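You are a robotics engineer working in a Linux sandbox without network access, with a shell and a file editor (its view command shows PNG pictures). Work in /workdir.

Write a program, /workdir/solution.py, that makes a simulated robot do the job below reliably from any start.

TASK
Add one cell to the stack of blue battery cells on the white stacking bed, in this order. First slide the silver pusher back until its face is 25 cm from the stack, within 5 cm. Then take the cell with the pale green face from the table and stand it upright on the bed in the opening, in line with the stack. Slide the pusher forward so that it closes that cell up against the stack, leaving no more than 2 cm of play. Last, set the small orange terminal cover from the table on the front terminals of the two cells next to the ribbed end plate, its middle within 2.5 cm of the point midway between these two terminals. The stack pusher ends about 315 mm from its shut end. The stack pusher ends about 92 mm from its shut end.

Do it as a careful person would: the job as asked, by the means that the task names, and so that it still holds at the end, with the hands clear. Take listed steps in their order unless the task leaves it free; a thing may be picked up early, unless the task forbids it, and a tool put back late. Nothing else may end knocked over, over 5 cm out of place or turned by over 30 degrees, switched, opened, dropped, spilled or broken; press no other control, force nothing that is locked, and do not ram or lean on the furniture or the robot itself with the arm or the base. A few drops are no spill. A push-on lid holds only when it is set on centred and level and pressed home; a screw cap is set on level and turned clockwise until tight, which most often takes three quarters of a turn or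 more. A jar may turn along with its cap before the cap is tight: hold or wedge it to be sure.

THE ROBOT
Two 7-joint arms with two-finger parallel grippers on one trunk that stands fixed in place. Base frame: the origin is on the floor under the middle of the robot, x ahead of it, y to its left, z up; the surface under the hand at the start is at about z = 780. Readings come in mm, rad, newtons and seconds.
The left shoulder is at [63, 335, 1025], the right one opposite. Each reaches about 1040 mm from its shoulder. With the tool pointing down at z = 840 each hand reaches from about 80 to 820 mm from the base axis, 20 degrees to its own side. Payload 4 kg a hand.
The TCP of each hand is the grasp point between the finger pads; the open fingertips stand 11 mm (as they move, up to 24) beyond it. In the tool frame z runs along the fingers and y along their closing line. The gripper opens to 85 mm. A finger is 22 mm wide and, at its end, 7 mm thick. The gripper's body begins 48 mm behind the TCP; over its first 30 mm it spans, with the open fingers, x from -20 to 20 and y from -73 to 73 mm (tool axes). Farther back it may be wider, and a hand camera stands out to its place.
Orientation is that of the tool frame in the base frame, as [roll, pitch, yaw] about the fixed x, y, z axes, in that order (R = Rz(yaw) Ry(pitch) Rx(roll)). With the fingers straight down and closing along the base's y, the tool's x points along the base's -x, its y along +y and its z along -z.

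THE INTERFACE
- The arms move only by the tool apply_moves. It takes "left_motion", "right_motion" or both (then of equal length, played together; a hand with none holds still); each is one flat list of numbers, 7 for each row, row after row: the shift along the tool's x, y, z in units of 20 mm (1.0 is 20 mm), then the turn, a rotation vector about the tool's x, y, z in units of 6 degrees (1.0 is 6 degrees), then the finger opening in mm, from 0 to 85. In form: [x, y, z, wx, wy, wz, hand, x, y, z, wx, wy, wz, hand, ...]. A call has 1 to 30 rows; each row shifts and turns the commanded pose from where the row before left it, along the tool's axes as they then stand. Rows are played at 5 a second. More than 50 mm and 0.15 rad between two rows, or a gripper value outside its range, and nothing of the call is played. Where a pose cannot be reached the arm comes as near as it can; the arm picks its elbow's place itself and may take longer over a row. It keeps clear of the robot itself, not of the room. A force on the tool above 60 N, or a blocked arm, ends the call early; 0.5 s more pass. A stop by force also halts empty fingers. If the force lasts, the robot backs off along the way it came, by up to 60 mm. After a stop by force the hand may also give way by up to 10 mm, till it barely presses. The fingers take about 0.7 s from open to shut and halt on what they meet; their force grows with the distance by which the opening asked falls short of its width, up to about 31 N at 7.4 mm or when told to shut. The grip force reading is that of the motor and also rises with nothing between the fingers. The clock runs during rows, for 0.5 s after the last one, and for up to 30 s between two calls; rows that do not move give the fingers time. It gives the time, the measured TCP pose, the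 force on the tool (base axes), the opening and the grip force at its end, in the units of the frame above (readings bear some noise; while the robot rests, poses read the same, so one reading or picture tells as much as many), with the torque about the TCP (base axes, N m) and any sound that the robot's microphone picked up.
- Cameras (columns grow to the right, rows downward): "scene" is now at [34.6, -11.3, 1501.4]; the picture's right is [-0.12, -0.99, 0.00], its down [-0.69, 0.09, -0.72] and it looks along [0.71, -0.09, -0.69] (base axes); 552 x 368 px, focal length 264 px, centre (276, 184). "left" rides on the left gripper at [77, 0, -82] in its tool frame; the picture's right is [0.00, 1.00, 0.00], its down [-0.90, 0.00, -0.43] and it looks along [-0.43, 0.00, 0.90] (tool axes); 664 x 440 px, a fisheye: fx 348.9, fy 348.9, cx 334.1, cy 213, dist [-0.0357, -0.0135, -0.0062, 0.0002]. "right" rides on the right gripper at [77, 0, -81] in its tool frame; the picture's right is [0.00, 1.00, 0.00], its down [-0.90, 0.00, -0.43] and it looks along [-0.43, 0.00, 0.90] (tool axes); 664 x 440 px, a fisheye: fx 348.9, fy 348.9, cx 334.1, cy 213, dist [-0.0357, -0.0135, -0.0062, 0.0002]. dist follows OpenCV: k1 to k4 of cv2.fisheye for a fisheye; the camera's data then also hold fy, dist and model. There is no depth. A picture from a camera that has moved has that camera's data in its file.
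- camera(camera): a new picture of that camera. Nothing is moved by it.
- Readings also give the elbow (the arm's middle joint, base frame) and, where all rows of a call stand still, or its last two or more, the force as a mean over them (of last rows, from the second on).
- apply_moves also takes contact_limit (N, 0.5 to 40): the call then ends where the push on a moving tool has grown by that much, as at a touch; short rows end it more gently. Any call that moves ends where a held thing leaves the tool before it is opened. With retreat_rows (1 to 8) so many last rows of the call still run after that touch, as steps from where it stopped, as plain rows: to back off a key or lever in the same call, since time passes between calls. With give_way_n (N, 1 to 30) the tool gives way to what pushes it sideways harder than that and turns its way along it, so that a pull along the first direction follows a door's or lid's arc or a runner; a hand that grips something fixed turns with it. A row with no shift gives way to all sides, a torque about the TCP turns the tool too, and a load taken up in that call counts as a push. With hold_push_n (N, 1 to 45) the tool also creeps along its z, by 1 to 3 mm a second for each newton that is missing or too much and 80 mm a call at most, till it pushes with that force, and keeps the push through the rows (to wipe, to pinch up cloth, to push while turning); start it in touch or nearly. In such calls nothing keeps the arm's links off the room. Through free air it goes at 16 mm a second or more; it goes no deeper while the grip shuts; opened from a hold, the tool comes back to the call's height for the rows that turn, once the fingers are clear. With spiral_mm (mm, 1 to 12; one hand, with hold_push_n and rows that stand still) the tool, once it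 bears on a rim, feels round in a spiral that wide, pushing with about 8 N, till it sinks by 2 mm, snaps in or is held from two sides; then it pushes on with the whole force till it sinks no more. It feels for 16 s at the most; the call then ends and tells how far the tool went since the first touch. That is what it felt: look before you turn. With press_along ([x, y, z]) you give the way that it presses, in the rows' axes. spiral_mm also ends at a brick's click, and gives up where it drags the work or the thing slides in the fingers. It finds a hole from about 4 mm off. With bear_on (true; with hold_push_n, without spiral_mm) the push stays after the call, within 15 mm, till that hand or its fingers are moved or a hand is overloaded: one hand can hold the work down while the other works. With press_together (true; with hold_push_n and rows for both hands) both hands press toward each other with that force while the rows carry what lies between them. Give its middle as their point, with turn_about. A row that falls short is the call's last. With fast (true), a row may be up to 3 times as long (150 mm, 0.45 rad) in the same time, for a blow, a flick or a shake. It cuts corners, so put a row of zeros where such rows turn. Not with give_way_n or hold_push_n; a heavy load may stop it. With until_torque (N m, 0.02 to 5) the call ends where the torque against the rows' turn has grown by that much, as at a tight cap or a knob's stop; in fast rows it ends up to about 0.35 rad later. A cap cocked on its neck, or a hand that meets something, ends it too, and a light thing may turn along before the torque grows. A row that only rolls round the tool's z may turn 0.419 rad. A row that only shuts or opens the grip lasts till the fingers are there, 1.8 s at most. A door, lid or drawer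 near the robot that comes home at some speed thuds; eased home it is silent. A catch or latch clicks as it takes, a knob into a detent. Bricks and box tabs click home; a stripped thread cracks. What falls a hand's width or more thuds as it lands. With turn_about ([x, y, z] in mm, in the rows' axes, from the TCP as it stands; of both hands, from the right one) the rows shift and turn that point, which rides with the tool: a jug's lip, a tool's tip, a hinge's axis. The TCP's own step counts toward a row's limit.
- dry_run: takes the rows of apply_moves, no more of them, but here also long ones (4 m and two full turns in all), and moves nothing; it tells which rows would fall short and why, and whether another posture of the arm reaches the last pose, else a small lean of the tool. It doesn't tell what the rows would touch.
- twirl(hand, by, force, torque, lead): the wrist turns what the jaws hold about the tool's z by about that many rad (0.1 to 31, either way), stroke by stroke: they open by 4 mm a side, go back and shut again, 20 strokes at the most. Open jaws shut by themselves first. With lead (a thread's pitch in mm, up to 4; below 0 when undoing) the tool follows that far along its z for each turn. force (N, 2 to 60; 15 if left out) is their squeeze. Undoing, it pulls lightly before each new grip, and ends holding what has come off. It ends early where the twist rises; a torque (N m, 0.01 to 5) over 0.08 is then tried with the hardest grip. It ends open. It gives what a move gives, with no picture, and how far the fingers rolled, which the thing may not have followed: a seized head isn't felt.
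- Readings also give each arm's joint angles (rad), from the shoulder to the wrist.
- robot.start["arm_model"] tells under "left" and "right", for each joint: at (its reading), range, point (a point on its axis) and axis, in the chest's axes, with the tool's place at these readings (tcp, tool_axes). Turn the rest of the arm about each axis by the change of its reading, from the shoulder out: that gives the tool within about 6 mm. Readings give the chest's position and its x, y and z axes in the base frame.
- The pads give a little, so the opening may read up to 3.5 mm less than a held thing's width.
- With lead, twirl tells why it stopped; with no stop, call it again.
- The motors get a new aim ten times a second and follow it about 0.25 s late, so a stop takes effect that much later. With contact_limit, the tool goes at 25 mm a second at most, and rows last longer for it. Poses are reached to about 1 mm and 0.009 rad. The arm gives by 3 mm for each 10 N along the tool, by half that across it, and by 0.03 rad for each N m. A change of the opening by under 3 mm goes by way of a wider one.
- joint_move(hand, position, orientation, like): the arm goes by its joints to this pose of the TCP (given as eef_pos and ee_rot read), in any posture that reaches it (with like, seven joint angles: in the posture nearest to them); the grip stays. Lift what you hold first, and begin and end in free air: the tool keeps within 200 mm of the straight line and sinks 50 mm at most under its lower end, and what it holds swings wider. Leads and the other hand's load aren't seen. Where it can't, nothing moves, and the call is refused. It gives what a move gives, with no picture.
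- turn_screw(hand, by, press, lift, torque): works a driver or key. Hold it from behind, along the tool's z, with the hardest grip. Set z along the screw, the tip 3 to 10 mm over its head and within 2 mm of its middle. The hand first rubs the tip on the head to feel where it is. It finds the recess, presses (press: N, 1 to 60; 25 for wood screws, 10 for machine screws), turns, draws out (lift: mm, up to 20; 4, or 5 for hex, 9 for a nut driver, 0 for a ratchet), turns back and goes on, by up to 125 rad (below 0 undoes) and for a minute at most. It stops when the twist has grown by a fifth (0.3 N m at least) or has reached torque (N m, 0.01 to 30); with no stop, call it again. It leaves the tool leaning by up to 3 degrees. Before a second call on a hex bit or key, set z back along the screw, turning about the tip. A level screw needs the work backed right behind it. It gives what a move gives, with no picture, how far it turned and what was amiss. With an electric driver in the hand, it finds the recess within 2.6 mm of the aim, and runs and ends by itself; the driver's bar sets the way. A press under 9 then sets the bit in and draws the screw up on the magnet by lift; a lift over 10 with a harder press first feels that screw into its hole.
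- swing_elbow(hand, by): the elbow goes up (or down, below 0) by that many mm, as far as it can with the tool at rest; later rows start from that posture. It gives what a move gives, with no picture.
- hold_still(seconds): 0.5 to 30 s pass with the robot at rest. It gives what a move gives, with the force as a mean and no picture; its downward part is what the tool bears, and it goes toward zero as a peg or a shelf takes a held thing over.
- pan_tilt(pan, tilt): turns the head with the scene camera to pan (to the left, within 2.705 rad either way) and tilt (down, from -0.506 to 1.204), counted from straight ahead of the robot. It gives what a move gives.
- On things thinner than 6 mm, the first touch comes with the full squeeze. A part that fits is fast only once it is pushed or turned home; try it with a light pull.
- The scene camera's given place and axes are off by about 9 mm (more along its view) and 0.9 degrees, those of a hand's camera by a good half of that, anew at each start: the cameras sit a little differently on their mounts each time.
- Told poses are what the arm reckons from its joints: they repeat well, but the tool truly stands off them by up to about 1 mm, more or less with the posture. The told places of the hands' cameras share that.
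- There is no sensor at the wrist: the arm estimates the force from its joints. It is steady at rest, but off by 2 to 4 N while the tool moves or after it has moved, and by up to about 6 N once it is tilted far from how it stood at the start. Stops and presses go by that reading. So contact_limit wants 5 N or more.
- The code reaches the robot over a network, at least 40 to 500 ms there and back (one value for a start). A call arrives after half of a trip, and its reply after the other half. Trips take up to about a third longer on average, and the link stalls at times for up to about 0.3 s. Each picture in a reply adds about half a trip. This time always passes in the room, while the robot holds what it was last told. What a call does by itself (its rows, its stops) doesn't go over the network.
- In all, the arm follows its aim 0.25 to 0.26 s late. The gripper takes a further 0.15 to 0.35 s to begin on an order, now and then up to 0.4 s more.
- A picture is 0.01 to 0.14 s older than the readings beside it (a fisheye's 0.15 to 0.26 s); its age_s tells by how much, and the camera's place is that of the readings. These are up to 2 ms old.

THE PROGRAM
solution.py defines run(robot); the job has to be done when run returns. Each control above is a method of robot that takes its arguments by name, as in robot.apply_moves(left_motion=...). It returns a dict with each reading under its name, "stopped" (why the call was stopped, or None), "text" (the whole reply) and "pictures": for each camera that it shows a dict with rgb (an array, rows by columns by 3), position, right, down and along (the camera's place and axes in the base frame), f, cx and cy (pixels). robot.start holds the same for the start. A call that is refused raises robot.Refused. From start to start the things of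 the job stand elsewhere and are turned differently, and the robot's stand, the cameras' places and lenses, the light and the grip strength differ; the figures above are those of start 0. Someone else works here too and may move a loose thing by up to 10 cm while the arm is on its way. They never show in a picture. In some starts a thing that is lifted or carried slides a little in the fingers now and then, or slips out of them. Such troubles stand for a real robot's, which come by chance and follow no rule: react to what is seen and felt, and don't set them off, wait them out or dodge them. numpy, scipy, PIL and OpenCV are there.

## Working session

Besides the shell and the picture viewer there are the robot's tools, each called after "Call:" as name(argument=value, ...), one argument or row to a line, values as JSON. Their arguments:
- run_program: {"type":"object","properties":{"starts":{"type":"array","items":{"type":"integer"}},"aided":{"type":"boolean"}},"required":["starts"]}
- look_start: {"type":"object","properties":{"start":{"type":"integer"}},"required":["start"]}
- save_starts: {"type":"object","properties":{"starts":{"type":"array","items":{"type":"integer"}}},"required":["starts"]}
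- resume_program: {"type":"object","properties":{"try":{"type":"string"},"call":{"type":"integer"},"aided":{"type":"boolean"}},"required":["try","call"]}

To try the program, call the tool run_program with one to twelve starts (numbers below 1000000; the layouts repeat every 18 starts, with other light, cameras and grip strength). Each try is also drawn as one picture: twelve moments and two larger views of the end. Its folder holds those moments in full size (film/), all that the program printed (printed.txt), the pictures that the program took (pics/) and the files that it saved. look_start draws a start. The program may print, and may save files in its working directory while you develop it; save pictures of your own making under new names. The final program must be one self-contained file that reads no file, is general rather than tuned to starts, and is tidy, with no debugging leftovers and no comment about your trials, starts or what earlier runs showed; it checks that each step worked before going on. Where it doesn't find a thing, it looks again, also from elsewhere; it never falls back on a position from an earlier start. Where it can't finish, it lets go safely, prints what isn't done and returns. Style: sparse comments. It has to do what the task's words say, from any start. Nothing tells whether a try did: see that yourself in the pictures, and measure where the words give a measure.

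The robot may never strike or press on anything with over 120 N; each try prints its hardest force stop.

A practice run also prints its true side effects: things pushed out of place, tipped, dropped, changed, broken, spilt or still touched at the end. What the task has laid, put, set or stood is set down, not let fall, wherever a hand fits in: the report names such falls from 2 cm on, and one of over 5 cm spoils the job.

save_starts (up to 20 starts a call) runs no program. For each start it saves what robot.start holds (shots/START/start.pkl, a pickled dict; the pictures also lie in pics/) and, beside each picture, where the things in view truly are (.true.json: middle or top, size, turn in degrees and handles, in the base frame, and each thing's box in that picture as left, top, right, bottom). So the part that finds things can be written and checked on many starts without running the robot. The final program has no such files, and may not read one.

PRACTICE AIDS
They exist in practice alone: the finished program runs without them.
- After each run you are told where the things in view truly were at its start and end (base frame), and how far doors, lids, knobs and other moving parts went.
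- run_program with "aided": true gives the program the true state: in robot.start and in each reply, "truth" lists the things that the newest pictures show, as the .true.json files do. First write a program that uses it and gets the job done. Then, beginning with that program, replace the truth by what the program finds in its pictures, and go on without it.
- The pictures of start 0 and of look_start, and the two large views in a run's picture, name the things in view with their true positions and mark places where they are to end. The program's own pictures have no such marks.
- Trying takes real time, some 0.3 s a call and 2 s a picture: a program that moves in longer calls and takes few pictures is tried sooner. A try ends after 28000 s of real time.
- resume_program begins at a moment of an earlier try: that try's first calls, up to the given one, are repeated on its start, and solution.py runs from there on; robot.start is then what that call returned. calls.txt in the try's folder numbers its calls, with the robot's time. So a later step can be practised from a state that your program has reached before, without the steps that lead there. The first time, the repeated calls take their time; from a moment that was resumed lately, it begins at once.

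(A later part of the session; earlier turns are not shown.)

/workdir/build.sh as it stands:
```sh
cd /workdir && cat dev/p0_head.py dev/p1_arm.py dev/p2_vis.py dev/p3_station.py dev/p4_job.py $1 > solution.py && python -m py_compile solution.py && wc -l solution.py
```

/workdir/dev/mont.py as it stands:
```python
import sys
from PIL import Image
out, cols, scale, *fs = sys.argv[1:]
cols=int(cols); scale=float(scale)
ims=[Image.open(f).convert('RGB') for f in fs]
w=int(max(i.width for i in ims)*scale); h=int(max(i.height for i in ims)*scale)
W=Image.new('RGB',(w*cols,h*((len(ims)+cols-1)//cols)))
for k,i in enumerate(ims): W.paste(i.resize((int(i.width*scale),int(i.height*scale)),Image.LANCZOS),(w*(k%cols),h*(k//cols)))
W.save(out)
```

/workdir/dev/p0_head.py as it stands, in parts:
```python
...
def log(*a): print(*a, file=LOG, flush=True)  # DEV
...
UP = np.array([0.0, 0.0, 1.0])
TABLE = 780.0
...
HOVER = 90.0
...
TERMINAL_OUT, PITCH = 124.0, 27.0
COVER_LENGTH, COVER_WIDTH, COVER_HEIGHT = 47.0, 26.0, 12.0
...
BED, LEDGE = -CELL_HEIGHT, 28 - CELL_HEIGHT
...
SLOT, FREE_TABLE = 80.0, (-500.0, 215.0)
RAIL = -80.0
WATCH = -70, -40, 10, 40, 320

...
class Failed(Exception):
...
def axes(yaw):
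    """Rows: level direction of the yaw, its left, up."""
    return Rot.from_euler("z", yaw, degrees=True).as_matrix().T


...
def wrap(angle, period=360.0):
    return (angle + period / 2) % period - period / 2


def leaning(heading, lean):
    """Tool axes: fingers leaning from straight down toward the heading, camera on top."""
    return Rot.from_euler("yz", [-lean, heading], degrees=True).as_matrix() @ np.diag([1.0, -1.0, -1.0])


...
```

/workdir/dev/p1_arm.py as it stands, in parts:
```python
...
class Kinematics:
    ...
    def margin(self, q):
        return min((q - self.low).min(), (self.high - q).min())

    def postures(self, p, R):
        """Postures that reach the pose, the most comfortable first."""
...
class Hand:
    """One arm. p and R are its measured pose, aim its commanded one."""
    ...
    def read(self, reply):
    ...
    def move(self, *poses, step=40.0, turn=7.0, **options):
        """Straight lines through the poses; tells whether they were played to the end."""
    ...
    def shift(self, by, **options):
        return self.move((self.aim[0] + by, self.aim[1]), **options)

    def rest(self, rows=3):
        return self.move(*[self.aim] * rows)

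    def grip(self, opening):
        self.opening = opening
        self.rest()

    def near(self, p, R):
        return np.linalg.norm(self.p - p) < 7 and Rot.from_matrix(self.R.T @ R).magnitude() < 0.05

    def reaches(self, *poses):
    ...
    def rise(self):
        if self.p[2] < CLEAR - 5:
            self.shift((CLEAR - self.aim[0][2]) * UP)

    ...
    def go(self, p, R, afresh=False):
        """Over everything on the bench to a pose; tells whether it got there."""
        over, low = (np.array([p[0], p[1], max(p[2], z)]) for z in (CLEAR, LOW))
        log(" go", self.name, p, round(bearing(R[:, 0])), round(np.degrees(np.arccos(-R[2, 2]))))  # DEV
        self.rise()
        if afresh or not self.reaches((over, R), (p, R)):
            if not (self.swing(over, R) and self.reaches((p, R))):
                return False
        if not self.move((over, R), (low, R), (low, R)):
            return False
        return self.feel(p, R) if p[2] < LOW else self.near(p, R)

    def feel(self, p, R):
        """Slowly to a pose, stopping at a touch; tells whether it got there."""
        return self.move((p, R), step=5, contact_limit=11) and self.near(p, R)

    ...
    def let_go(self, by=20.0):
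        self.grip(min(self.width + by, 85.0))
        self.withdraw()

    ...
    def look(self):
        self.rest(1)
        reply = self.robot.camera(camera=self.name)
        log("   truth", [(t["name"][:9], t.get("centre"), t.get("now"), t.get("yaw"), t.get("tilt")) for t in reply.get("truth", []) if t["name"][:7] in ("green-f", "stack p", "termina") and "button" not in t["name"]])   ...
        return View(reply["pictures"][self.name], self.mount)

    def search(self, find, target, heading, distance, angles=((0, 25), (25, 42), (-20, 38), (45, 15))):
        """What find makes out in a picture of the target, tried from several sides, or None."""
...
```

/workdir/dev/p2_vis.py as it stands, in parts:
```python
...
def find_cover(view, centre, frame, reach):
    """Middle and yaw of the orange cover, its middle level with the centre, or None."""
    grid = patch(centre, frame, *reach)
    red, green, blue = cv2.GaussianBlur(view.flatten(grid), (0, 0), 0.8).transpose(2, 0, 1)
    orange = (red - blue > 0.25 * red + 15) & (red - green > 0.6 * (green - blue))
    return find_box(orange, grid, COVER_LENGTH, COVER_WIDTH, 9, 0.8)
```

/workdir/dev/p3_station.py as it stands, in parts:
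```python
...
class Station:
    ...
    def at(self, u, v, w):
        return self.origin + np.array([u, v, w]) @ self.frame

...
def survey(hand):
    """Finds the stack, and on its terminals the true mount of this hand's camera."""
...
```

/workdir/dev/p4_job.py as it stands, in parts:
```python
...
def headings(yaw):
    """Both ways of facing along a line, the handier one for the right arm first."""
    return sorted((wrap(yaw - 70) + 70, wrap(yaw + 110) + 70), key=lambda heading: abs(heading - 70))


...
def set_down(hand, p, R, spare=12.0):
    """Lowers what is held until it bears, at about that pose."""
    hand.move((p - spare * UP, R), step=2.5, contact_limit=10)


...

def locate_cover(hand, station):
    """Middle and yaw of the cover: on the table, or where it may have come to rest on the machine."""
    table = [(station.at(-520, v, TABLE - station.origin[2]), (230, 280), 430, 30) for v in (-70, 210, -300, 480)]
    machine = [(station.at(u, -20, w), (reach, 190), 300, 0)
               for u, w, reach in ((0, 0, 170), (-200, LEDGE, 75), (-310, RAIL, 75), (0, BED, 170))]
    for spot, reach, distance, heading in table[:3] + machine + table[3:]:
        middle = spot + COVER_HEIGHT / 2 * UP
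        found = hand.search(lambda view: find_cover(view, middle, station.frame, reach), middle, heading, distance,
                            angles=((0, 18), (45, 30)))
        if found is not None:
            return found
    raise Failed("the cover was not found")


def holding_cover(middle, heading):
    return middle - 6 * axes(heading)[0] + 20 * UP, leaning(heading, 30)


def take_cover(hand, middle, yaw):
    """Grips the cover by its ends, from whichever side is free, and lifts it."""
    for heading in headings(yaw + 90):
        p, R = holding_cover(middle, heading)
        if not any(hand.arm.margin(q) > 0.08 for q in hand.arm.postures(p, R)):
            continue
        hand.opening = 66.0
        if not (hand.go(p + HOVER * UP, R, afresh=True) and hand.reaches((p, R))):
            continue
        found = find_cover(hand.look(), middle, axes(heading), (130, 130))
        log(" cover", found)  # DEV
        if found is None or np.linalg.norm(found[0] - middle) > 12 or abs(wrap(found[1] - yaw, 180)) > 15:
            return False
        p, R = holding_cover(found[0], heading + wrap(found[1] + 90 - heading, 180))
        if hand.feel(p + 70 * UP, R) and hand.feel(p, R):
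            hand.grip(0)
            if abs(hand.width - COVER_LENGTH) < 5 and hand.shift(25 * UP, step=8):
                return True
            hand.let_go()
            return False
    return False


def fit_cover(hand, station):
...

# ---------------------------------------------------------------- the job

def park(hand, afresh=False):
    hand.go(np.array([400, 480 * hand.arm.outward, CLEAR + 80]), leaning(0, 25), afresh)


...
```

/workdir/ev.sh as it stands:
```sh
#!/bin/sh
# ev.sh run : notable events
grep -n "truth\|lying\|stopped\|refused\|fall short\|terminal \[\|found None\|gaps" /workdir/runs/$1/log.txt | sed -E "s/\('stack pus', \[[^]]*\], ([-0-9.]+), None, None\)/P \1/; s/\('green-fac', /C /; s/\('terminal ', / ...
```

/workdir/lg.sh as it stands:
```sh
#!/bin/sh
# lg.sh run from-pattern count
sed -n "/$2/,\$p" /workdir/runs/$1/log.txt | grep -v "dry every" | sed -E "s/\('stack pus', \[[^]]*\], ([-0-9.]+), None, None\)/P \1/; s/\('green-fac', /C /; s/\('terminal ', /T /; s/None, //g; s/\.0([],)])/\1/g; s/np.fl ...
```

Call:
run_program(
  starts=[4,1,5],
  aided=true,
)

```text
start 4: the program ran to its end; ended at 485 s after 296 calls; force stops 0; side effects: none; picture: runs/027_start4/film.png
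truly, at the start (base frame, mm): stack pusher middle [738.0, 31.0, 899.0], slid to -80.0 (shut 90.0, open -500.0); green-faced battery cell middle [329.0, 30.0, 827.0], turned 111.0 degrees; stacking bed middle [891.0, 257.0, 872.0], turned -90.0 degrees; terminal cover middle [324.0, -237.0, 786.0], turned 91.0 degrees; first two front terminals top [776.0, -271.0, 973.0], turned -90.0 degrees
truly, at the end (base frame, mm): stack pusher middle [738.0, -56.0, 899.0], slid to 7.2 (shut 90.0, open -500.0); green-faced battery cell middle [901.0, -134.0, 922.0], turned 0.0 degrees; stacking bed middle [891.0, 257.0, 872.0], turned -90.0 degrees; terminal cover middle [775.0, -270.0, 979.0], turned -93.0 degrees; first two front terminals top [776.0, -271.0, 973.0], turned -90.0 degrees; height gauge block middle [410.0, 580.0, 825.0], turned -85.0 degrees; busbar middle [423.0, 475.0, 787.0], turned -89.0 degrees; pusher back button middle [510.0, -630.0, 832.0], slid to -0.0 (shut 0.0, open 5.0); busbar middle [375.0, 475.0, 787.0], turned -94.0 degrees; busbar middle [423.0, 419.0, 787.0], turned -94.0 degrees; busbar middle [375.0, 419.0, 787.0], turned -93.0 degrees; busbar tray middle [400.0, 420.0, 790.0], turned -90.0 degrees; bolt middle [363.0, -400.0, 789.0], turned -90.0 degrees; busbar middle [423.0, 363.0, 787.0], turned -91.0 degrees; busbar middle [375.0, 363.0, 787.0], turned -87.0 degrees; stack press button middle [510.0, -685.0, 832.0], slid to -0.0 (shut 0.0, open 5.0)
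truly, parts that move: stack pusher slides from 90 (shut) to -500 (open) mm: -80 at the start, -211.4 to 7.2 on the way, 7.2 at the end; hold-down clamp slides from 0 (shut) to 10 (open) mm: -0 at the start, -0 to -0 on the way, -0 at the end; middle cupboard left door turns from 0 (shut) to 110 (open) degrees: 0 at the start, 0 to 0 on the way, 0 at the end; pusher back button slides from 0 (shut) to 5 (open) mm: -0 at the start, -0 to -0 on the way, -0 at the end; stack press button slides from 0 (shut) to 5 (open) mm: -0 at the start, -0 to -0 on the way, -0 at the end
Done.

start 1: the program ran to its end; ended at 731 s after 470 calls; force stops 0; side effects: none; picture: runs/027_start1/film.png
truly, at the start (base frame, mm): stack pusher middle [738.0, 131.0, 899.0], slid to -80.0 (shut 90.0, open -500.0); green-faced battery cell middle [353.0, 149.0, 827.0], turned -37.0 degrees; stacking bed middle [891.0, 357.0, 872.0], turned -90.0 degrees; terminal cover middle [355.0, -131.0, 786.0], turned 2.0 degrees; first two front terminals top [776.0, -171.0, 973.0], turned -90.0 degrees; bolt middle [383.0, -300.0, 789.0], turned -90.0 degrees; busbar middle [375.0, 463.0, 787.0], turned -87.0 degrees; busbar middle [423.0, 463.0, 787.0], turned -91.0 degrees; busbar middle [375.0, 519.0, 787.0], turned -93.0 degrees; busbar middle [423.0, 519.0, 787.0], turned -94.0 degrees; busbar tray middle [400.0, 520.0, 790.0], turned -90.0 degrees
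truly, at the end (base frame, mm): stack pusher middle [738.0, 43.0, 899.0], slid to 7.6 (shut 90.0, open -500.0); green-faced battery cell middle [901.0, -34.0, 922.0], turned 180.0 degrees; stacking bed middle [891.0, 357.0, 872.0], turned -90.0 degrees; terminal cover middle [780.0, -168.0, 979.0], turned -93.0 degrees; first two front terminals top [776.0, -171.0, 973.0], turned -90.0 degrees; pusher back button middle [510.0, -530.0, 832.0], slid to -0.0 (shut 0.0, open 5.0); stack press button middle [510.0, -585.0, 832.0], slid to -0.0 (shut 0.0, open 5.0); busbar middle [423.0, 463.0, 787.0], turned -91.0 degrees; busbar middle [375.0, 463.0, 787.0], turned -87.0 degrees; busbar middle [423.0, 519.0, 787.0], turned -94.0 degrees; busbar middle [375.0, 519.0, 787.0], turned -93.0 degrees; busbar tray middle [400.0, 520.0, 790.0], turned -90.0 degrees; cell call button middle [510.0, -640.0, 832.0], slid to -0.0 (shut 0.0, open 5.0); busbar middle [423.0, 575.0, 787.0], turned -89.0 degrees; busbar middle [375.0, 575.0, 787.0], turned -94.0 degrees; height gauge block middle [410.0, 680.0, 825.0], turned -85.0 degrees
truly, parts that move: stack pusher slides from 90 (shut) to -500 (open) mm: -80 at the start, -212.9 to 7.6 on the way, 7.6 at the end; hold-down clamp slides from 0 (shut) to 10 (open) mm: -0 at the start, -0 to -0 on the way, -0 at the end; middle cupboard left door turns from 0 (shut) to 110 (open) degrees: 0 at the start, 0 to 0 on the way, 0 at the end; pusher back button slides from 0 (shut) to 5 (open) mm: -0 at the start, -0 to -0 on the way, -0 at the end; stack press button slides from 0 (shut) to 5 (open) mm: -0 at the start, -0 to -0 on the way, -0 at the end; cell call button slides from 0 (shut) to 5 (open) mm: -0 at the start, -0 to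 -0 on the way, -0 at the end
Done.

start 5: the program ran to its end; ended at 455 s after 301 calls; force stops 0; side effects: none; picture: runs/027_start5/film.png
truly, at the start (base frame, mm): stack pusher middle [738.0, 31.0, 899.0], slid to -80.0 (shut 90.0, open -500.0); green-faced battery cell middle [348.0, 60.0, 827.0], turned -40.0 degrees; stacking bed middle [891.0, 257.0, 872.0], turned -90.0 degrees; terminal cover middle [372.0, -265.0, 786.0], turned 136.0 degrees; first two front terminals top [776.0, -271.0, 973.0], turned -90.0 degrees; busbar middle [423.0, 363.0, 787.0], turned -91.0 degrees; busbar middle [375.0, 363.0, 787.0], turned -87.0 degrees; bolt middle [345.0, -400.0, 789.0], turned -90.0 degrees; busbar middle [423.0, 419.0, 787.0], turned -94.0 degrees
truly, at the end (base frame, mm): stack pusher middle [738.0, -56.0, 899.0], slid to 6.8 (shut 90.0, open -500.0); green-faced battery cell middle [899.0, -133.0, 922.0], turned 180.0 degrees; stacking bed middle [891.0, 257.0, 872.0], turned -90.0 degrees; terminal cover middle [783.0, -268.0, 978.0], turned -92.0 degrees; first two front terminals top [776.0, -271.0, 973.0], turned -90.0 degrees; height gauge block middle [410.0, 580.0, 825.0], turned -85.0 degrees; pusher back button middle [510.0, -630.0, 832.0], slid to -0.0 (shut 0.0, open 5.0); busbar middle [423.0, 475.0, 787.0], turned -89.0 degrees; busbar middle [375.0, 475.0, 787.0], turned -94.0 degrees; busbar middle [423.0, 419.0, 787.0], turned -94.0 degrees; busbar middle [375.0, 419.0, 787.0], turned -93.0 degrees; busbar tray middle [400.0, 420.0, 790.0], turned -90.0 degrees; bolt middle [345.0, -400.0, 789.0], turned -90.0 degrees; busbar middle [423.0, 363.0, 787.0], turned -91.0 degrees; busbar middle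 [375.0, 363.0, 787.0], turned -87.0 degrees; stack press button middle [510.0, -685.0, 832.0], slid to -0.0 (shut 0.0, open 5.0)
truly, parts that move: stack pusher slides from 90 (shut) to -500 (open) mm: -80 at the start, -213.2 to 6.8 on the way, 6.8 at the end; hold-down clamp slides from 0 (shut) to 10 (open) mm: -0 at the start, -0 to -0 on the way, -0 at the end; middle cupboard left door turns from 0 (shut) to 110 (open) degrees: 0 at the start, 0 to 0 on the way, 0 at the end; pusher back button slides from 0 (shut) to 5 (open) mm: -0 at the start, -0 to -0 on the way, -0 at the end; cell call button slides from 0 (shut) to 5 (open) mm: -0 at the start, -0 to -0 on the way, -0 at the end; stack press button slides from 0 (shut) to 5 (open) mm: -0 at the start, -0 to -0 on the way, -0 at the end
Done.
```

```bash
cd /workdir; for s in 4 1 5; do echo == $s; ./ev.sh 027_start$s | sed -E 's/, T \[.*//; s/truth .P [-0-9.]+, //' | grep "C \[\|terminal" | awk -F: '{if ($2!=p) print $2; p=$2}' | sed -n '2,18p' | tr '\n' ';' | cut -c1-700; echo; done
```

```text
== 4
 C [385, 51, 793], 111, 90); C [440, 47, 793], 96, 90); C [426, 44, 824], 96, 141); terminal [409.9 -81.8 868. ] []; C [380, 40, 793], 96, 90); C [397, 38, 826], 95, 38); terminal [429.6 -82.6 868. ] [[ 6.3 0.5 -4.6]]; C [413, 40, 828], 95, 1); C [412, 40, 827], 95, 0); terminal [401.7 162.4 875. ] [[-0.8 0.8 0. ]]; C [679, -95, 974], 0, 1); C [680, -95, 950], 0, 0); terminal [557.1 -96. 997. ] [[ 0.1 -0. 0. ]]; C [801, -96, 950], -1, 1); C [811, -97, 943], 0, 8); C [912, -98, 944], -1, 11); C [904, -97, 925], -1, 2);

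== 1
 C [317, 101, 793], -37, 90); C [354, 46, 793], -37, 90); C [340, 79, 793], -33, 90); C [460, 145, 793], -71, 90); C [424, 137, 793], -83, 90); C [412, 137, 826], -83, 39); terminal [399. 11. 868.] [[ 1.3 -1.8 0.8]]; C [393, 135, 827], -83, 0); terminal [377.6 259.5 875. ] [[ 0.1 -0.9 0. ]]; C [460, 147, 793], -84, 90); C [447, 141, 793], -88, 90); C [435, 147, 823], -89, 140); terminal [408.5 21.8 868. ] []; C [388, 145, 793], -89, 90); C [383, 142, 793], -90, 90); C [398, 148, 826], -90, 40); terminal [421.9 23.5 868. ] [[ 5.7 0.7 -4.1]];

== 5
 C [310, 14, 793], -40, 90); C [336, -1, 793], -39, 90); C [457, 45, 793], -73, 90); C [426, 37, 793], -83, 90); C [413, 38, 825], -83, 41); terminal [396.6 -87.7 868. ] [[ 2.3 -3.1 1.5]]; C [400, 37, 829], -84, 8); C [406, 37, 827], -84, 0); terminal [393. 162. 875.] [[ 0.5 -0.1 0. ]]; C [683, -95, 970], -180, 10); C [689, -95, 950], -180, 0); terminal [565.4 -94.3 998.7] [[ 0.1 -0.1 0. ]]; C [800, -93, 949], 180, 2); C [809, -95, 944], -180, 9); C [913, -96, 945], 180, 11); C [904, -94, 926], 179, 2); C [899, -96, 922], 180, 0);
```

```bash
cd /workdir; ./lg.sh 027_start1 "terminal \[377" 14 | cut -c1-150; echo; ./lg.sh 027_start5 "terminal \[565" 26 | sed -E 's/, T \[.*//' | cut -c1-100
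```

```text
 terminal [377.6 259.5 875. ] [[ 0.1 -0.9 0. ]]
 . right 334.1 [393.7 128.2 917.4] off [-0.8 -0.4 -0.1] F [0.1 1. 0.8] w 65.2 [-0. 0.8 -0.9 1.9 -0.5 0.3 1.6] 
 . right 336.6 [393.8 128.5 867.4] off [-0.7 -0.1 -0.1] F [-0.3 1.2 0.9] w 65.2 [-0. 1. -0.9 1.9 -0.4 0.2 1.6] 
 . right 338.6 [393.4 128.4 867.6] off [-1.1 -0.2 0.1] F [-2.8 0.4 1.1] w 26.3 [-0. 1. -0.9 1.9 -0.4 0.2 1.6] 
 . right 340.2 [394.7 128.5 892.1] off [ 0.2 -0.1 -0.4] F [ 0.6 2. -15.9] w 26.3 [-0. 0.9 -0.9 1.9 -0.4 0.2 1.6] 
 . right 342.2 [ 393.2 129.1 1033.8] off [0. 0. 0.] F [0.9 1.6 1.3] w 0.0 [-0.1 0.6 -0.9 1.7 -0.5 0.6 1.4] stopped in row 8 (right hand): the held thi
 . right 343.0 [ 393.9 128.4 1032. ] off [ 0.7 -0.7 -1.8] F [0.9 1.2 1. ] w 0.0 [-0.1 0.6 -0.9 1.7 -0.5 0.6 1.4] 
 truth [P -212.8, C [460, 147, 793], -84, 90), T [355, -131, 786], 2, 0)]
 . right 344.9 [ 393.9 128.5 1032. ] off [ 0.7 -0.6 -1.8] F [0.9 1.2 1. ] w 20.2 [-0.1 0.6 -0.9 1.7 -0.5 0.6 1.4] 
 . right 346.2 [ 393.6 128.6 1077.7] off [ 0.4 -0.5 -1.1] F [0.5 1. 0.8] w 20.2 [-0.1 0.5 -0.9 1.7 -0.5 0.7 1.3] 
 . right 347.7 [ 393.6 128.8 1088.7] off [ 0.4 -0.3 -1.3] F [0.5 0.6 0.5] w 85.3 [-0.1 0.5 -0.9 1.6 -0.5 0.7 1.3] 
 . right 348.7 [ 393.7 128.8 1088.7] off [ 0.5 -0.3 -1.3] F [0.5 0.7 0.3] w 85.3 [-0.1 0.5 -0.9 1.6 -0.5 0.7 1.3] 
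 go right [ 348.3 -65.8 1126.3] 70 50
 . right 351.0 [ 348.2 -66. 1125.9] off [-0.1 -0.2 -0.4] F [0. 1.6 1.4] w 85.3 [-0.8 -0.3 -0.8 2.1 -1.1 1.2 1.7] 

 terminal [565.4 -94.3 998.7] [[ 0.1 -0.1 0. ]]
 . right 322.5 [ 556.9 -93.7 1029.3] off [-0.6 0.6 0.6] F [-1.2 -0.3 1.3] w 55.1 [ 3. -0.4 2.1 2. 1.
 . right 325.1 [557.1 -93.5 978.7] off [-0.4 0.8 0. ] F [0.3 0. 1.4] w 55.1 [ 3. -0.6 2. 2. 1.6 1. -
 . right 327.1 [557.1 -93.9 978.2] off [-0.4 0.4 -0.5] F [ 0.5 -1.1 2.2] w 26.4 [ 3. -0.6 2. 2. 1.6 
 . right 332.1 [670.6 -92.2 973.8] off [-1.6 2.7 12.2] F [-7.3 -0.4 18.4] w 26.4 [ 3. -0.8 2.1 1.8 1
 . right 332.9 [671. -92.2 974. ] off [-1.2 2.7 12.4] F [-6.5 -0.3 17.8] w 26.4 [ 3. -0.8 2.1 1.8 1.
 truth [P -213.2, C [800, -93, 949], 180, 2)
 . right 335.6 [685.1 -95.8 983.7] off [ 0.1 -0.9 -4.7] F [-0.7 -0.7 -7.5] w 26.4 [ 3. -0.8 2. 1.5 1
 . right 336.4 [685.3 -95.3 984.5] off [ 0.3 -0.4 -3.9] F [ 1. 0.3 -8.6] w 26.4 [ 3. -0.8 2. 1.5 1.4
 truth [P -213.2, C [809, -95, 944], -180, 9)
 . right 339.9 [789.4 -94.1 989.8] off [-2.6 0.5 -0.6] F [-4.9 -1.5 -6.4] w 26.4 [ 3.1 -1. 2. 1.1 1.
 . right 340.7 [789.6 -94.3 990. ] off [-2.4 0.3 -0.4] F [-4.9 -2.1 -6.3] w 26.4 [ 3.1 -1. 2. 1.1 1.
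 truth [P -213.2, C [913, -96, 945], 180, 11)
 . right 344.4 [776.3 -92.4 952.8] off [-4.9 2.2 2.2] F [-12.2 -2.4 -2.7] w 26.4 [ 3. -1. 2.1 1.4 1.
 . right 345.1 [776.3 -92.4 952.5] off [-4.9 2.2 1.9] F [-12.2 -2.2 -2.9] w 26.4 [ 3. -1. 2.1 1.4 1.
 truth [P -213.2, C [904, -94, 926], 179, 2)
 . right 346.8 [771.5 -95.3 949.6] off [ 2.3 -0.6 -1. ] F [ 5.5 0.5 -8.1] w 26.4 [ 3. -1. 2.1 1.4 1.
 . right 347.6 [771.5 -95.3 949.5] off [ 0. 0. -0.1] F [-0.6 -1. -6.4] w 26.4 [ 3. -1. 2.1 1.4 1.7 1
 . right 349.4 [771.7 -95.3 949. ] off [ 0.2 0. -0.6] F [-0.9 -0.2 -0.6] w 46.4 [ 3. -1. 2.1 1.4 1.7
 . right 350.8 [771.4 -95.6 994.9] off [-0.1 -0.3 0.3] F [-1.4 -0.2 1.6] w 46.4 [ 3. -0.9 2. 1.4 1.6
 . right 352.0 [ 771.5 -95.2 1089.3] off [ 0. 0.1 -0.7] F [ 0.4 -0.6 1.6] w 85.3 [ 3. -0.9 1.9 1.2 1
 . right 352.9 [ 771.5 -95.3 1089.5] off [ 0. 0. -0.5] F [ 0.1 -0.6 1.5] w 85.3 [ 3. -0.9 1.9 1.2 1.
 go right [ 739.7 -94.7 1153.1] 0 56
 . right 354.4 [ 739.1 -94.4 1153. ] off [-0.6 0.3 -0.1] F [-1. 0.6 1.5] w 85.3 [ 3. -0.7 1.9 1.4 1.
 . right 355.2 [ 739.2 -94.5 1152.7] off [-0.5 0.2 -0.4] F [-0.3 0.9 1.3] w 85.3 [ 3. -0.7 1.9 1.4 1
 truth [P -213.2, C [899, -96, 922], 180, 0)
```

```bash
cd /workdir && python - <<'EOF'
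p='dev/p4_job.py'; s=open(p).read()
s=s.replace('''               for u, w, reach in ((0, 0, 170), (-200, LEDGE, 75), (-310, RAIL, 75), (0, BED, 170))]''','''               for u, w, reach in ((0, 0, 170), (-210, LEDGE, 85), (0, BED, 170))]''')
open(p,'w').write(s)
p='dev/p0_head.py'; s=open(p).read()
s=s.replace('RAIL = -80.0\n','').replace('FAR_RAIL = -80.0','XX')
open(p,'w').write(s)
EOF
grep -n "RAIL" dev/p*.py | cut -c1-140; cat > dev/t_cover.py <<'EOF'


def run(robot):
    left, right = Hand(robot, "left"), Hand(robot, "right")
    park(left, True)
    station = survey(right)
    for u, v, w, turn in ((-200, -60, LEDGE, 35), (-30, -45, 0, -40)):
        while not take_cover(right, *locate_cover(right, station)):
            pass
        p, R = holding_cover(station.at(u, v, w + 6), turn)
        right.go(p + 15 * UP, R)
        set_down(right, p, R, 7)
        right.let_go(12)
        log("PLACED")
        fit_cover(right, station)
        log("FITTED")
        right.look()
EOF
sh build.sh dev/t_cover.py
```

```text
dev/p0_head.py:28:LEDGE_FRONT, LEDGE_BACK, FAR_RAIL, FAR_STOP = -250.0, -152.0, 39.0, 153.0
dev/p4_job.py:245:    landing, inside = FAR_RAIL + 14, FAR_STOP + 9
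935 solution.py
```

Call:
run_program(
  starts=[3,16],
  aided=true,
)

```text
start 3: the program crashed; ended at 455 s after 377 calls; force stops 0; side effects: none; picture: runs/028_start3/film.png
truly, at the start (base frame, mm): stack pusher middle [738.0, 81.0, 899.0], slid to -80.0 (shut 90.0, open -500.0); green-faced battery cell middle [429.0, 116.0, 827.0], turned -44.0 degrees; stacking bed middle [891.0, 307.0, 872.0], turned -90.0 degrees; terminal cover middle [412.0, -185.0, 786.0], turned 137.0 degrees; first two front terminals top [776.0, -221.0, 973.0], turned -90.0 degrees; bolt middle [408.0, -350.0, 789.0], turned -90.0 degrees
truly, at the end (base frame, mm): stack pusher middle [738.0, 81.0, 899.0], slid to -80.0 (shut 90.0, open -500.0); green-faced battery cell middle [429.0, 116.0, 827.0], turned -44.0 degrees; stacking bed middle [891.0, 307.0, 872.0], turned -90.0 degrees; terminal cover middle [849.0, -181.0, 972.0], turned -125.0 degrees; first two front terminals top [777.0, -219.0, 973.0], turned -91.0 degrees; hold-down clamp middle [900.0, -283.0, 1026.0], slid to -0.0 (shut 0.0, open 10.0); battery cell middle [900.0, -153.0, 922.0], turned 180.0 degrees; battery cell middle [900.0, -126.0, 922.0], turned 180.0 degrees; battery cell middle [901.0, -180.0, 922.0], turned 179.0 degrees; battery cell middle [900.0, -207.0, 922.0], turned -1.0 degrees; battery cell middle [901.0, -235.0, 926.0], turned -1.0 degrees; ribbed end plate middle [900.0, -264.0, 914.0], turned -90.0 degrees; battery cell middle [900.0, -123.0, 831.0], turned -90.0 degrees; height gauge block middle [410.0, 630.0, 825.0], turned -85.0 degrees; busbar middle [423.0, 469.0, 787.0], turned -94.0 degrees; busbar middle [375.0, 469.0, 787.0], turned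 -93.0 degrees
truly, parts that move: stack pusher slides from 90 (shut) to -500 (open) mm: -80 at the start, -80 to -80 on the way, -80 at the end; hold-down clamp slides from 0 (shut) to 10 (open) mm: -0 at the start, -0 to -0 on the way, -0 at the end; pusher back button slides from 0 (shut) to 5 (open) mm: -0 at the start, -0 to -0 on the way, -0 at the end; middle cupboard left door turns from 0 (shut) to 110 (open) degrees: 0 at the start, 0 to 0 on the way, 0 at the end; stack press button slides from 0 (shut) to 5 (open) mm: -0 at the start, -0 to -0 on the way, -0 at the end; cell call button slides from 0 (shut) to 5 (open) mm: -0 at the start, -0 to -0 on the way, -0 at the end; clamp switch turns from -45 (shut) to 45 (open) degrees: -45 at the start, -45 to -45 on the way, -45 at the end
Traceback (most recent call last):
  File "solution.py", line 933, in run
    fit_cover(right, station)
    ~~~~~~~~~^^^^^^^^^^^^^^^^
  File "solution.py", line 884, in fit_cover
    raise Failed("the cover could not be set on the terminals")
<run_path>.Failed: the cover could not be set on the terminals

start 16: the program crashed; ended at 278 s after 221 calls; force stops 0; side effects: none; picture: runs/028_start16/film.png
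truly, at the start (base frame, mm): stack pusher middle [788.0, 131.0, 899.0], slid to -80.0 (shut 90.0, open -500.0); green-faced battery cell middle [514.0, 150.0, 827.0], turned -90.0 degrees; stacking bed middle [941.0, 357.0, 872.0], turned -90.0 degrees; terminal cover middle [499.0, -134.0, 786.0], turned -75.0 degrees; first two front terminals top [826.0, -171.0, 973.0], turned -90.0 degrees; bolt middle [514.0, -300.0, 789.0], turned -90.0 degrees
truly, at the end (base frame, mm): stack pusher middle [788.0, 131.0, 899.0], slid to -80.0 (shut 90.0, open -500.0); green-faced battery cell middle [514.0, 150.0, 827.0], turned -90.0 degrees; stacking bed middle [941.0, 357.0, 872.0], turned -90.0 degrees; terminal cover middle [872.0, -140.0, 974.0], turned -128.0 degrees; first two front terminals top [827.0, -171.0, 973.0], turned -90.0 degrees; busbar middle [425.0, 463.0, 787.0], turned -87.0 degrees; busbar middle [473.0, 463.0, 787.0], turned -91.0 degrees; busbar middle [425.0, 519.0, 787.0], turned -93.0 degrees; busbar tray middle [450.0, 520.0, 790.0], turned -90.0 degrees; busbar middle [473.0, 519.0, 787.0], turned -94.0 degrees; busbar middle [425.0, 575.0, 787.0], turned -94.0 degrees; busbar middle [473.0, 575.0, 787.0], turned -89.0 degrees; height gauge block middle [460.0, 680.0, 825.0], turned -85.0 degrees; mica board middle [315.0, 590.0, 781.0], turned -88.0 degrees
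truly, parts that move: stack pusher slides from 90 (shut) to -500 (open) mm: -80 at the start, -80 to -80 on the way, -80 at the end; hold-down clamp slides from 0 (shut) to 10 (open) mm: -0 at the start, -0 to -0 on the way, -0 at the end; pusher back button slides from 0 (shut) to 5 (open) mm: -0 at the start, -0 to -0 on the way, -0 at the end; stack press button slides from 0 (shut) to 5 (open) mm: -0 at the start, -0 to -0 on the way, -0 at the end; cell call button slides from 0 (shut) to 5 (open) mm: -0 at the start, -0 to -0 on the way, -0 at the end; clamp switch turns from -45 (shut) to 45 (open) degrees: -45 at the start, -45 to -45 on the way, -45 at the end
Traceback (most recent call last):
  File "solution.py", line 933, in run
    fit_cover(right, station)
    ~~~~~~~~~^^^^^^^^^^^^^^^^
  File "solution.py", line 868, in fit_cover
    if not take_cover(hand, *locate_cover(hand, station)):
                             ~~~~~~~~~~~~^^^^^^^^^^^^^^^
  File "solution.py", line 834, in locate_cover
    raise Failed("the cover was not found")
<run_path>.Failed: the cover was not found
```

```bash
cd /workdir && for s in 3 16; do echo == $s; grep "PLACED\|FITTED\|found\|cover\|stopped\|fall short" runs/028_start$s/log.txt | sed -E 's/np.float64|array//g; s/ +/ /g; s/off .*stopped/STOP/' | cut -c1-70 | uniq -c | head -34; done
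```

```text
== 3
      1  found (([ 411.7, -183.1, 786. ]), (134.96686382809492))
      1  cover (([ 411.7, -185.3, 786. ]), (-45.033136171907145))
      1  . right 89.4 [ 696.4 -187.8 930.6] STOP in row 9 (right hand): the fo
      1 PLACED
      8  found None
      1  found (([ 701.9, -184. , 909.2]), (126.83675968241558))
      1  cover (([ 698.7, -183.9, 909.2]), (126.83675968241668))
      1  found (([ 780.6, -216.7, 979.4]), (89.96686382809652))
      1 FITTED
      6  found None
      1  found (([ 779.6, -218.7, 976.2]), (87.4773149949181))
      1  cover (([ 779.2, -216.7, 976.2]), (87.47731499491799))
      1  dry right hand would fall short: row 2, 3 (row 2: joint 4 at its end 
      1 PLACED
      1  dry right hand would fall short: row 5 (row 5: joint 4 at its end (1 
      6  found None
      1  found (([ 848.9, -179.8, 976.2]), (54.4291892821558))
      6  found None
      1  found (([ 849.2, -179.8, 976.2]), (54.42916988592322))
      6  found None
      1  found (([ 848.9, -179.7, 976.2]), (54.97485585701266))
      6  found None
      1  found (([ 849.1, -179.6, 976.2]), (54.42918928215567))
      5  found None
      1  found (([ 848.8, -179.8, 976.2]), (54.97483142340553))
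      4  found None
      1  found (([ 849. , -179.9, 976.2]), (54.429181708084855))
== 16
      1  found (([ 499.3, -132.6, 786. ]), (104.41829637028526))
      1  cover (([ 497.4, -133.6, 786. ]), (104.41829637028673))
      1 PLACED
      8  found None
      1  found (([ 752.2, -133.4, 909. ]), (125.42150896632212))
      1  cover (([ 749.7, -133.3, 909. ]), (125.4215089663235))
      1  found (([ 828.1, -167.5, 979.4]), (89.88381975284273))
      1 FITTED
      6  found None
      1  dry right hand would fall short: row 5, 6 (row 5: joint 1 at its end 
      1  found (([ 826.6, -168.6, 976. ]), (89.88381975284273))
      1  cover (([ 826.6, -167.6, 976. ]), (89.88381975284273))
      1  dry right hand would fall short: row 1, 2, 3 (row 1: joint 4 at its e
      1 PLACED
      1  . right 269.7 [ 861.2 -186.6 1069.4] STOP in row 10 (right hand): the
```

```bash
cd /workdir && grep -B9 -A3 "right 269.7" runs/028_start16/log.txt | sed -E 's/ +/ /g' | cut -c1-260; ls runs/028_start16/pics/*right.png | tail -5 | tr '\n' ' '
```

```text
 dry every row is in reach
 . right 262.3 [ 649.1 -186.3 1047.9] off [ -1.2 -2. -11.3] F [ 1.1 -1.6 -0.1] w 85.0 [-0.9 0.8 -1.3 1.8 0.5 0.3 0.3] 
 go right [ 857.3 -95.4 1054.2] 0 43
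 . right 263.0 [ 649.6 -186.8 1079.6] off [ -0.7 -2.5 -10.4] F [ 0.7 -1.1 -1.5] w 85.0 [-0.9 0.8 -1.4 1.8 0.5 0.3 0.3] 
 dry every row is in reach
 . right 265.8 [ 855.9 -96.4 1045.4] off [-1.4 -1. -8.8] F [ 1.7 -1. -1.7] w 85.0 [ 0.3 0.9 -0.2 0.8 0.6 0.8 -0.6] 
 go right [ 860.3 -184.8 1031.2] 45 55
 . right 266.5 [ 855.4 -97. 1080.2] off [-1.9 -1.6 -9.8] F [ 1.3 -1.5 -1.4] w 85.0 [ 0.3 0.8 -0.2 0.7 0.6 0.9 -0.6] 
 dry every row is in reach
 . right 269.7 [ 861.2 -186.6 1069.4] off [0. 0. 0.] F [-0.6 -0.7 1.4] w 86.2 [-0.5 1. -1.1 1.1 0.4 0.5 0.7] stopped in row 10 (right hand): the arm was blocked (hand on something outside); the commanded pose is now the measured one
 go right [ 315.9 339.4 1082.8] 30 43
 . right 270.4 [ 862.7 -187.3 1085.6] off [ 1.5 -0.7 -4.4] F [ 1. -1.7 -1.1] w 85.0 [-0.4 1. -1.1 1. 0.4 0.6 0.7] 
 dry every row is in reach
runs/028_start16/pics/172_right.png runs/028_start16/pics/177_right.png runs/028_start16/pics/183_right.png runs/028_start16/pics/190_right.png runs/028_start16/pics/197_right.png 
```

View /workdir/runs/028_start16/film.png

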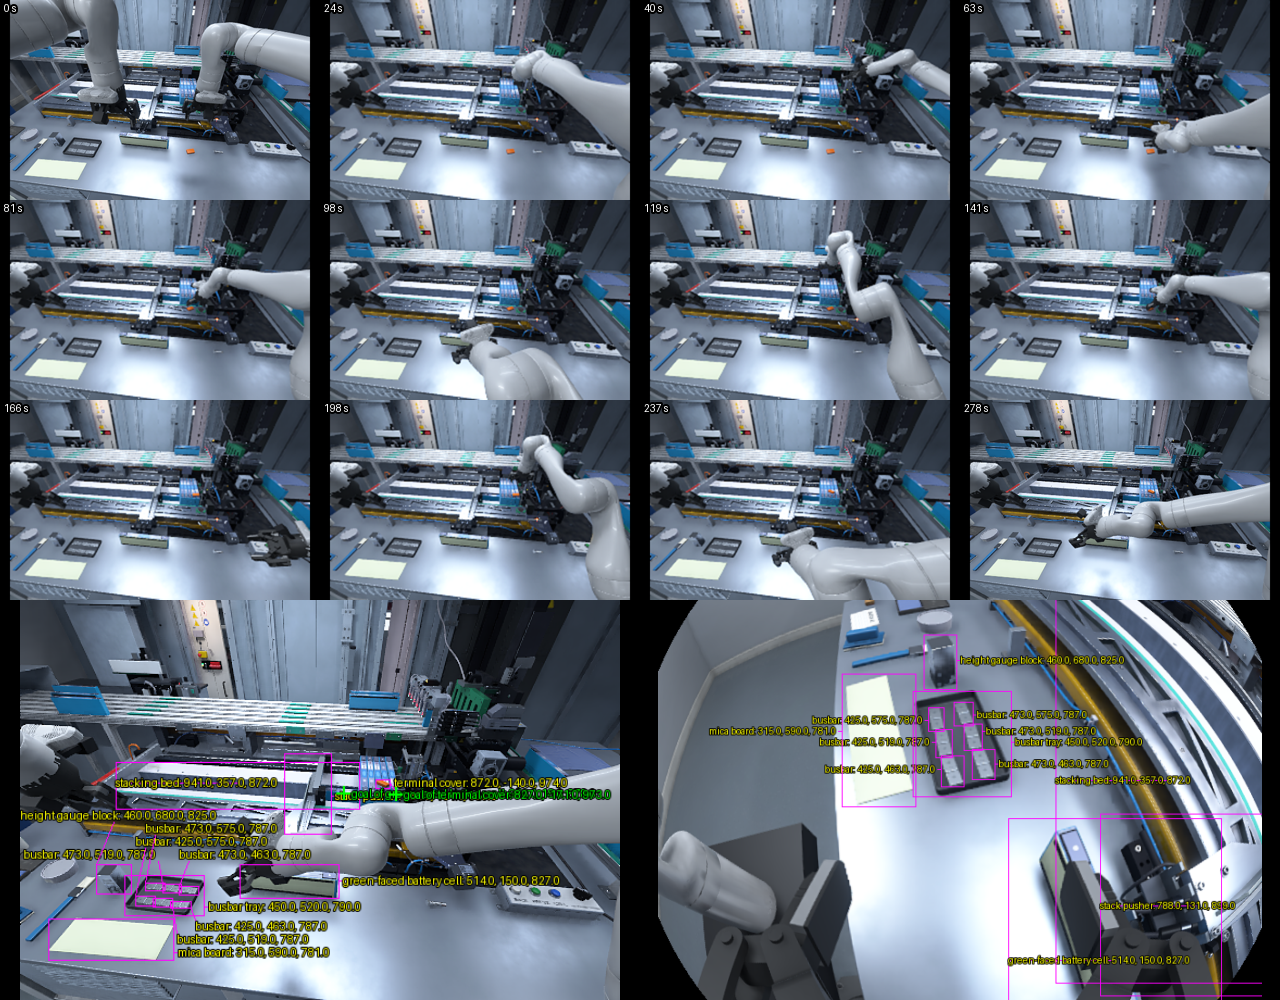

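```bash
cd /workdir && awk '/PLACED/{n++} n==2' runs/028_start16/log.txt | grep "go right\|blob\|dry right\|refused" | sed -E 's/ +/ /g' | cut -c1-120 | head -24; python dev/mont.py /tmp/m.png 3 0.7 $(ls runs/028_start16/pics/*right.png | tail -7 | head -3)
```

```text
 go right [ 314.8 -210.6 1082.8] 30 43
 go right [ 380.1 -329.2 1048.8] 75 56
 go right [ 315.4 69.4 1082.8] 30 43
 go right [ 380.7 -49.2 1048.8] 75 56
 go right [ 314.3 -440.6 1082.8] 30 43
 go right [ 379.6 -559.2 1048.8] 75 56
 go right [ 857.3 -95.4 1149.2] 0 43
 go right [ 860.3 -184.8 1126.2] 45 55
 go right [ 647.3 -94.9 1082.2] 0 43
 go right [ 650.3 -184.3 1059.2] 45 55
 go right [ 857.3 -95.4 1054.2] 0 43
 go right [ 860.3 -184.8 1031.2] 45 55
 go right [ 315.9 339.4 1082.8] 30 43
 go right [ 381.2 220.8 1048.8] 75 56
```

View /tmp/m.png

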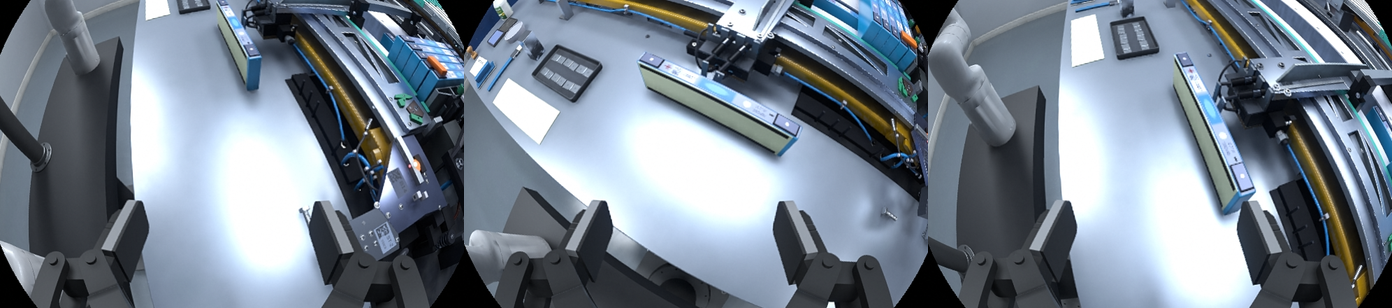

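```bash
cd /workdir && python - <<'EOF'
p='dev/p1_arm.py'; s=open(p).read()
s=s.replace('''        self.rise()
        if afresh or not self.reaches((over, R), (p, R)):
''','''        self.rise()
        if not self.near(*self.aim):
            self.settle()
        if afresh or not self.reaches((over, R), (p, R)):
''')
s=s.replace('''        self.rise()
        self.rest(2)
        self.aim = self.p, self.R
''','''        self.rise()
        self.settle()
''')
s=s.replace('''    def grip(self, opening):''','''    def settle(self):
        self.rest(2)
        self.aim = self.p, self.R

    def grip(self, opening):''')
open(p,'w').write(s)

p='dev/p4_job.py'; s=open(p).read()
i=s.index('def locate_cover('); j=s.index('# ---------------------------------------------------------------- the job')
s=s[:i]+'''def locate_cover(hand, station):
    """Middle and yaw of the cover: on the table, or where it may have come to rest on the machine."""
    table = [(station.at(-520, v, TABLE - station.origin[2]), (230, 280), 430, 30) for v in (-70, 210, -300, 480)]
    machine = [(station.at(u, -20, w), (reach, 190), 300 - w, 0)
               for u, w, reach in ((0, 0, 170), (-210, LEDGE, 85), (0, BED, 170))]
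    for spot, reach, distance, heading in table[:3] + machine + table[3:]:
        middle = spot + COVER_HEIGHT / 2 * UP
        found = hand.search(lambda view: find_cover(view, middle, station.frame, reach), middle, heading, distance,
                            angles=((0, 18), (40, 30)))
        if found is not None:
            return found
    raise Failed("the cover was not found")


def holding_cover(middle, heading, lean):
    return middle - lean / 5 * axes(heading)[0] + (22 - lean / 15) * UP, leaning(heading, lean)


def take_cover(hand, middle, yaw):
    """Grips the cover by its ends, from whichever side is free, and lifts it; gives the hand's lean, or None."""
    for lean, heading in itertools.product((30, 45), headings(yaw + 90)):
        p, R = holding_cover(middle, heading, lean)
        if not any(hand.arm.margin(q) > 0.08 for q in hand.arm.postures(p, R)):
            continue
        hand.opening = 66.0
        if not (hand.go(p + HOVER * UP, R, afresh=True) and hand.reaches((p, R))):
            continue
        found = find_cover(hand.look(), middle, axes(heading), (130, 130))
        log(" cover", found)  # DEV
        if found is None or np.linalg.norm(found[0] - middle) > 12 or abs(wrap(found[1] - yaw, 180)) > 15:
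            return None
        p, R = holding_cover(found[0], heading + wrap(found[1] + 90 - heading, 180), lean)
        if hand.feel(p + 70 * UP, R) and hand.feel(p, R):
            hand.grip(0)
            if abs(hand.width - COVER_LENGTH) < 5 and hand.shift(25 * UP, step=8):
                return lean
            hand.let_go()
            return None
    return None


def fit_cover(hand, station):
    goal = station.at(-TERMINAL_OUT, station.cells[:2].mean(), max(station.first_top, 0) + COVER_HEIGHT / 2)
    for _ in range(6):
        lean = take_cover(hand, *locate_cover(hand, station))
        if lean is None:
            continue
        p, R = holding_cover(goal - [3, 3, 0] @ station.frame, station.yaw, lean)
        way = [(hand.aim[0] + (p[2] + 35 - hand.aim[0][2]) * UP, hand.aim[1]), (p + 35 * UP, R), (p + 15 * UP, R)]
        if hand.reaches(*way):
            hand.move(*way, step=25, turn=5)
        else:
            hand.go(p + 15 * UP, R)
        hand.look()  # DEV
        if hand.width < COVER_WIDTH / 2:
            hand.let_go()
            continue
        set_down(hand, p, R, 7)
        hand.let_go(12)
        found = hand.search(lambda view: find_cover(view, goal, station.frame, (80, 80)), goal, station.yaw, 260)
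        if found is not None and np.linalg.norm(found[0] - goal) < 15:
            return
    raise Failed("the cover could not be set on the terminals")


'''+s[j:]
open(p,'w').write(s)
p='dev/t_cover.py'; s=open(p).read()
s=s.replace('((-200, -60, LEDGE, 35), (-30, -45, 0, -40))','((-80, -45, 0, -35), (-95, -50, 0, 80))').replace('station.at(u, v, w + 6), turn)','station.at(u, v, w + 6), turn, 30)').replace('right.go(p + 15 * UP, R)','log("GO", right.go(p + 15 * UP, R))')
open(p,'w').write(s)
EOF
sh build.sh dev/t_cover.py
```

```text
941 solution.py
```

Call:
run_program(
  starts=[3],
  aided=true,
)

```text
start 3: the program ran to its end; ended at 515 s after 413 calls; force stops 0; side effects: none; picture: runs/029_start3/film.png
truly, at the start (base frame, mm): stack pusher middle [738.0, 81.0, 899.0], slid to -80.0 (shut 90.0, open -500.0); green-faced battery cell middle [429.0, 116.0, 827.0], turned -44.0 degrees; stacking bed middle [891.0, 307.0, 872.0], turned -90.0 degrees; terminal cover middle [412.0, -185.0, 786.0], turned 137.0 degrees; first two front terminals top [776.0, -221.0, 973.0], turned -90.0 degrees; bolt middle [408.0, -350.0, 789.0], turned -90.0 degrees
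truly, at the end (base frame, mm): stack pusher middle [738.0, 81.0, 899.0], slid to -80.0 (shut 90.0, open -500.0); green-faced battery cell middle [429.0, 116.0, 827.0], turned -44.0 degrees; stacking bed middle [891.0, 307.0, 872.0], turned -90.0 degrees; terminal cover middle [774.0, -224.0, 979.0], turned -87.0 degrees; first two front terminals top [777.0, -221.0, 973.0], turned -90.0 degrees; hold-down clamp middle [900.0, -283.0, 1026.0], slid to -0.0 (shut 0.0, open 10.0); battery cell middle [901.0, -235.0, 926.0], turned 0.0 degrees; battery cell middle [900.0, -207.0, 922.0], turned 0.0 degrees; battery cell middle [901.0, -180.0, 922.0], turned 180.0 degrees; ribbed end plate middle [901.0, -264.0, 914.0], turned -90.0 degrees; battery cell middle [901.0, -153.0, 922.0], turned 180.0 degrees; battery cell middle [900.0, -126.0, 922.0], turned -180.0 degrees; battery cell middle [900.0, -123.0, 831.0], turned -90.0 degrees; height gauge block middle [410.0, 630.0, 825.0], turned -85.0 degrees; busbar middle [423.0, 469.0, 787.0], turned -94.0 degrees; busbar middle [375.0, 469.0, 787.0], turned -93.0 degrees
truly, parts that move: stack pusher slides from 90 (shut) to -500 (open) mm: -80 at the start, -80 to -80 on the way, -80 at the end; hold-down clamp slides from 0 (shut) to 10 (open) mm: -0 at the start, -0 to -0 on the way, -0 at the end; pusher back button slides from 0 (shut) to 5 (open) mm: -0 at the start, -0 to -0 on the way, -0 at the end; middle cupboard left door turns from 0 (shut) to 110 (open) degrees: 0 at the start, 0 to 0 on the way, 0 at the end; stack press button slides from 0 (shut) to 5 (open) mm: -0 at the start, -0 to -0 on the way, -0 at the end; cell call button slides from 0 (shut) to 5 (open) mm: -0 at the start, -0 to -0 on the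 way, -0 at the end; clamp switch turns from -45 (shut) to 45 (open) degrees: -45 at the start, -45 to -45 on the way, -45 at the end
```

```bash
cd /workdir; for s in 3; do echo == $s; grep "PLACED\|FITTED\|found\|cover\|stopped\|fall short\|GO" runs/029_start$s/log.txt | sed -E 's/np.float64|array//g; s/ +/ /g; s/off .*stopped/STOP/' | cut -c1-70 | uniq -c | head -34; done
```

```text
== 3
      1  found (([ 411.6, -183.9, 786. ]), (135.0025885514138))
      1  cover (([ 411.6, -184.6, 786. ]), (-42.706801405947886))
      1  dry right hand would fall short: row 4 (row 4: joint 4 at its end (1 
      1 GO False
      1  . right 116.7 [ 812.8 -167.4 996.6] STOP in row 16 (right hand): the 
      1 PLACED
      6  found None
      1  found (([ 815.9, -170.2, 975.3]), (54.46490865784415))
      6  found None
      1  found (([ 816. , -170. , 975.3]), (55.307426967746316))
      6  found None
      1  found (([ 816.5, -170.2, 975.3]), (55.010568352856666))
      6  found None
      1  found (([ 816.1, -170. , 975.3]), (55.01057429013378))
      6  found None
      1  found (([ 816. , -170.1, 975.3]), (54.78499558322261))
      6  found None
      1  found (([ 816.2, -170.3, 975.3]), (53.97521382746914))
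      1  cover (([ 817. , -170.9, 975.3]), (53.9752138274683))
      1  found (([ 776.1, -220.3, 978.9]), (90.00258855141537))
      1 FITTED
      6  found None
      1  found (([ 774.1, -223.3, 975.3]), (90.00258855141537))
      1  cover (([ 774.1, -220.8, 975.3]), (90.00258855141537))
      1  dry right hand would fall short: row 4, 5 (row 4: joint 4 at its end 
      1 GO False
      1 PLACED
      6  found None
      1  found (([ 803. , -175.2, 975.3]), (159.14814351205004))
      1  cover (([ 802.9, -174.1, 975.3]), (159.1481435120495))
      1  found (([ 775.2, -222.7, 978.9]), (93.81666398125358))
      1 FITTED
```

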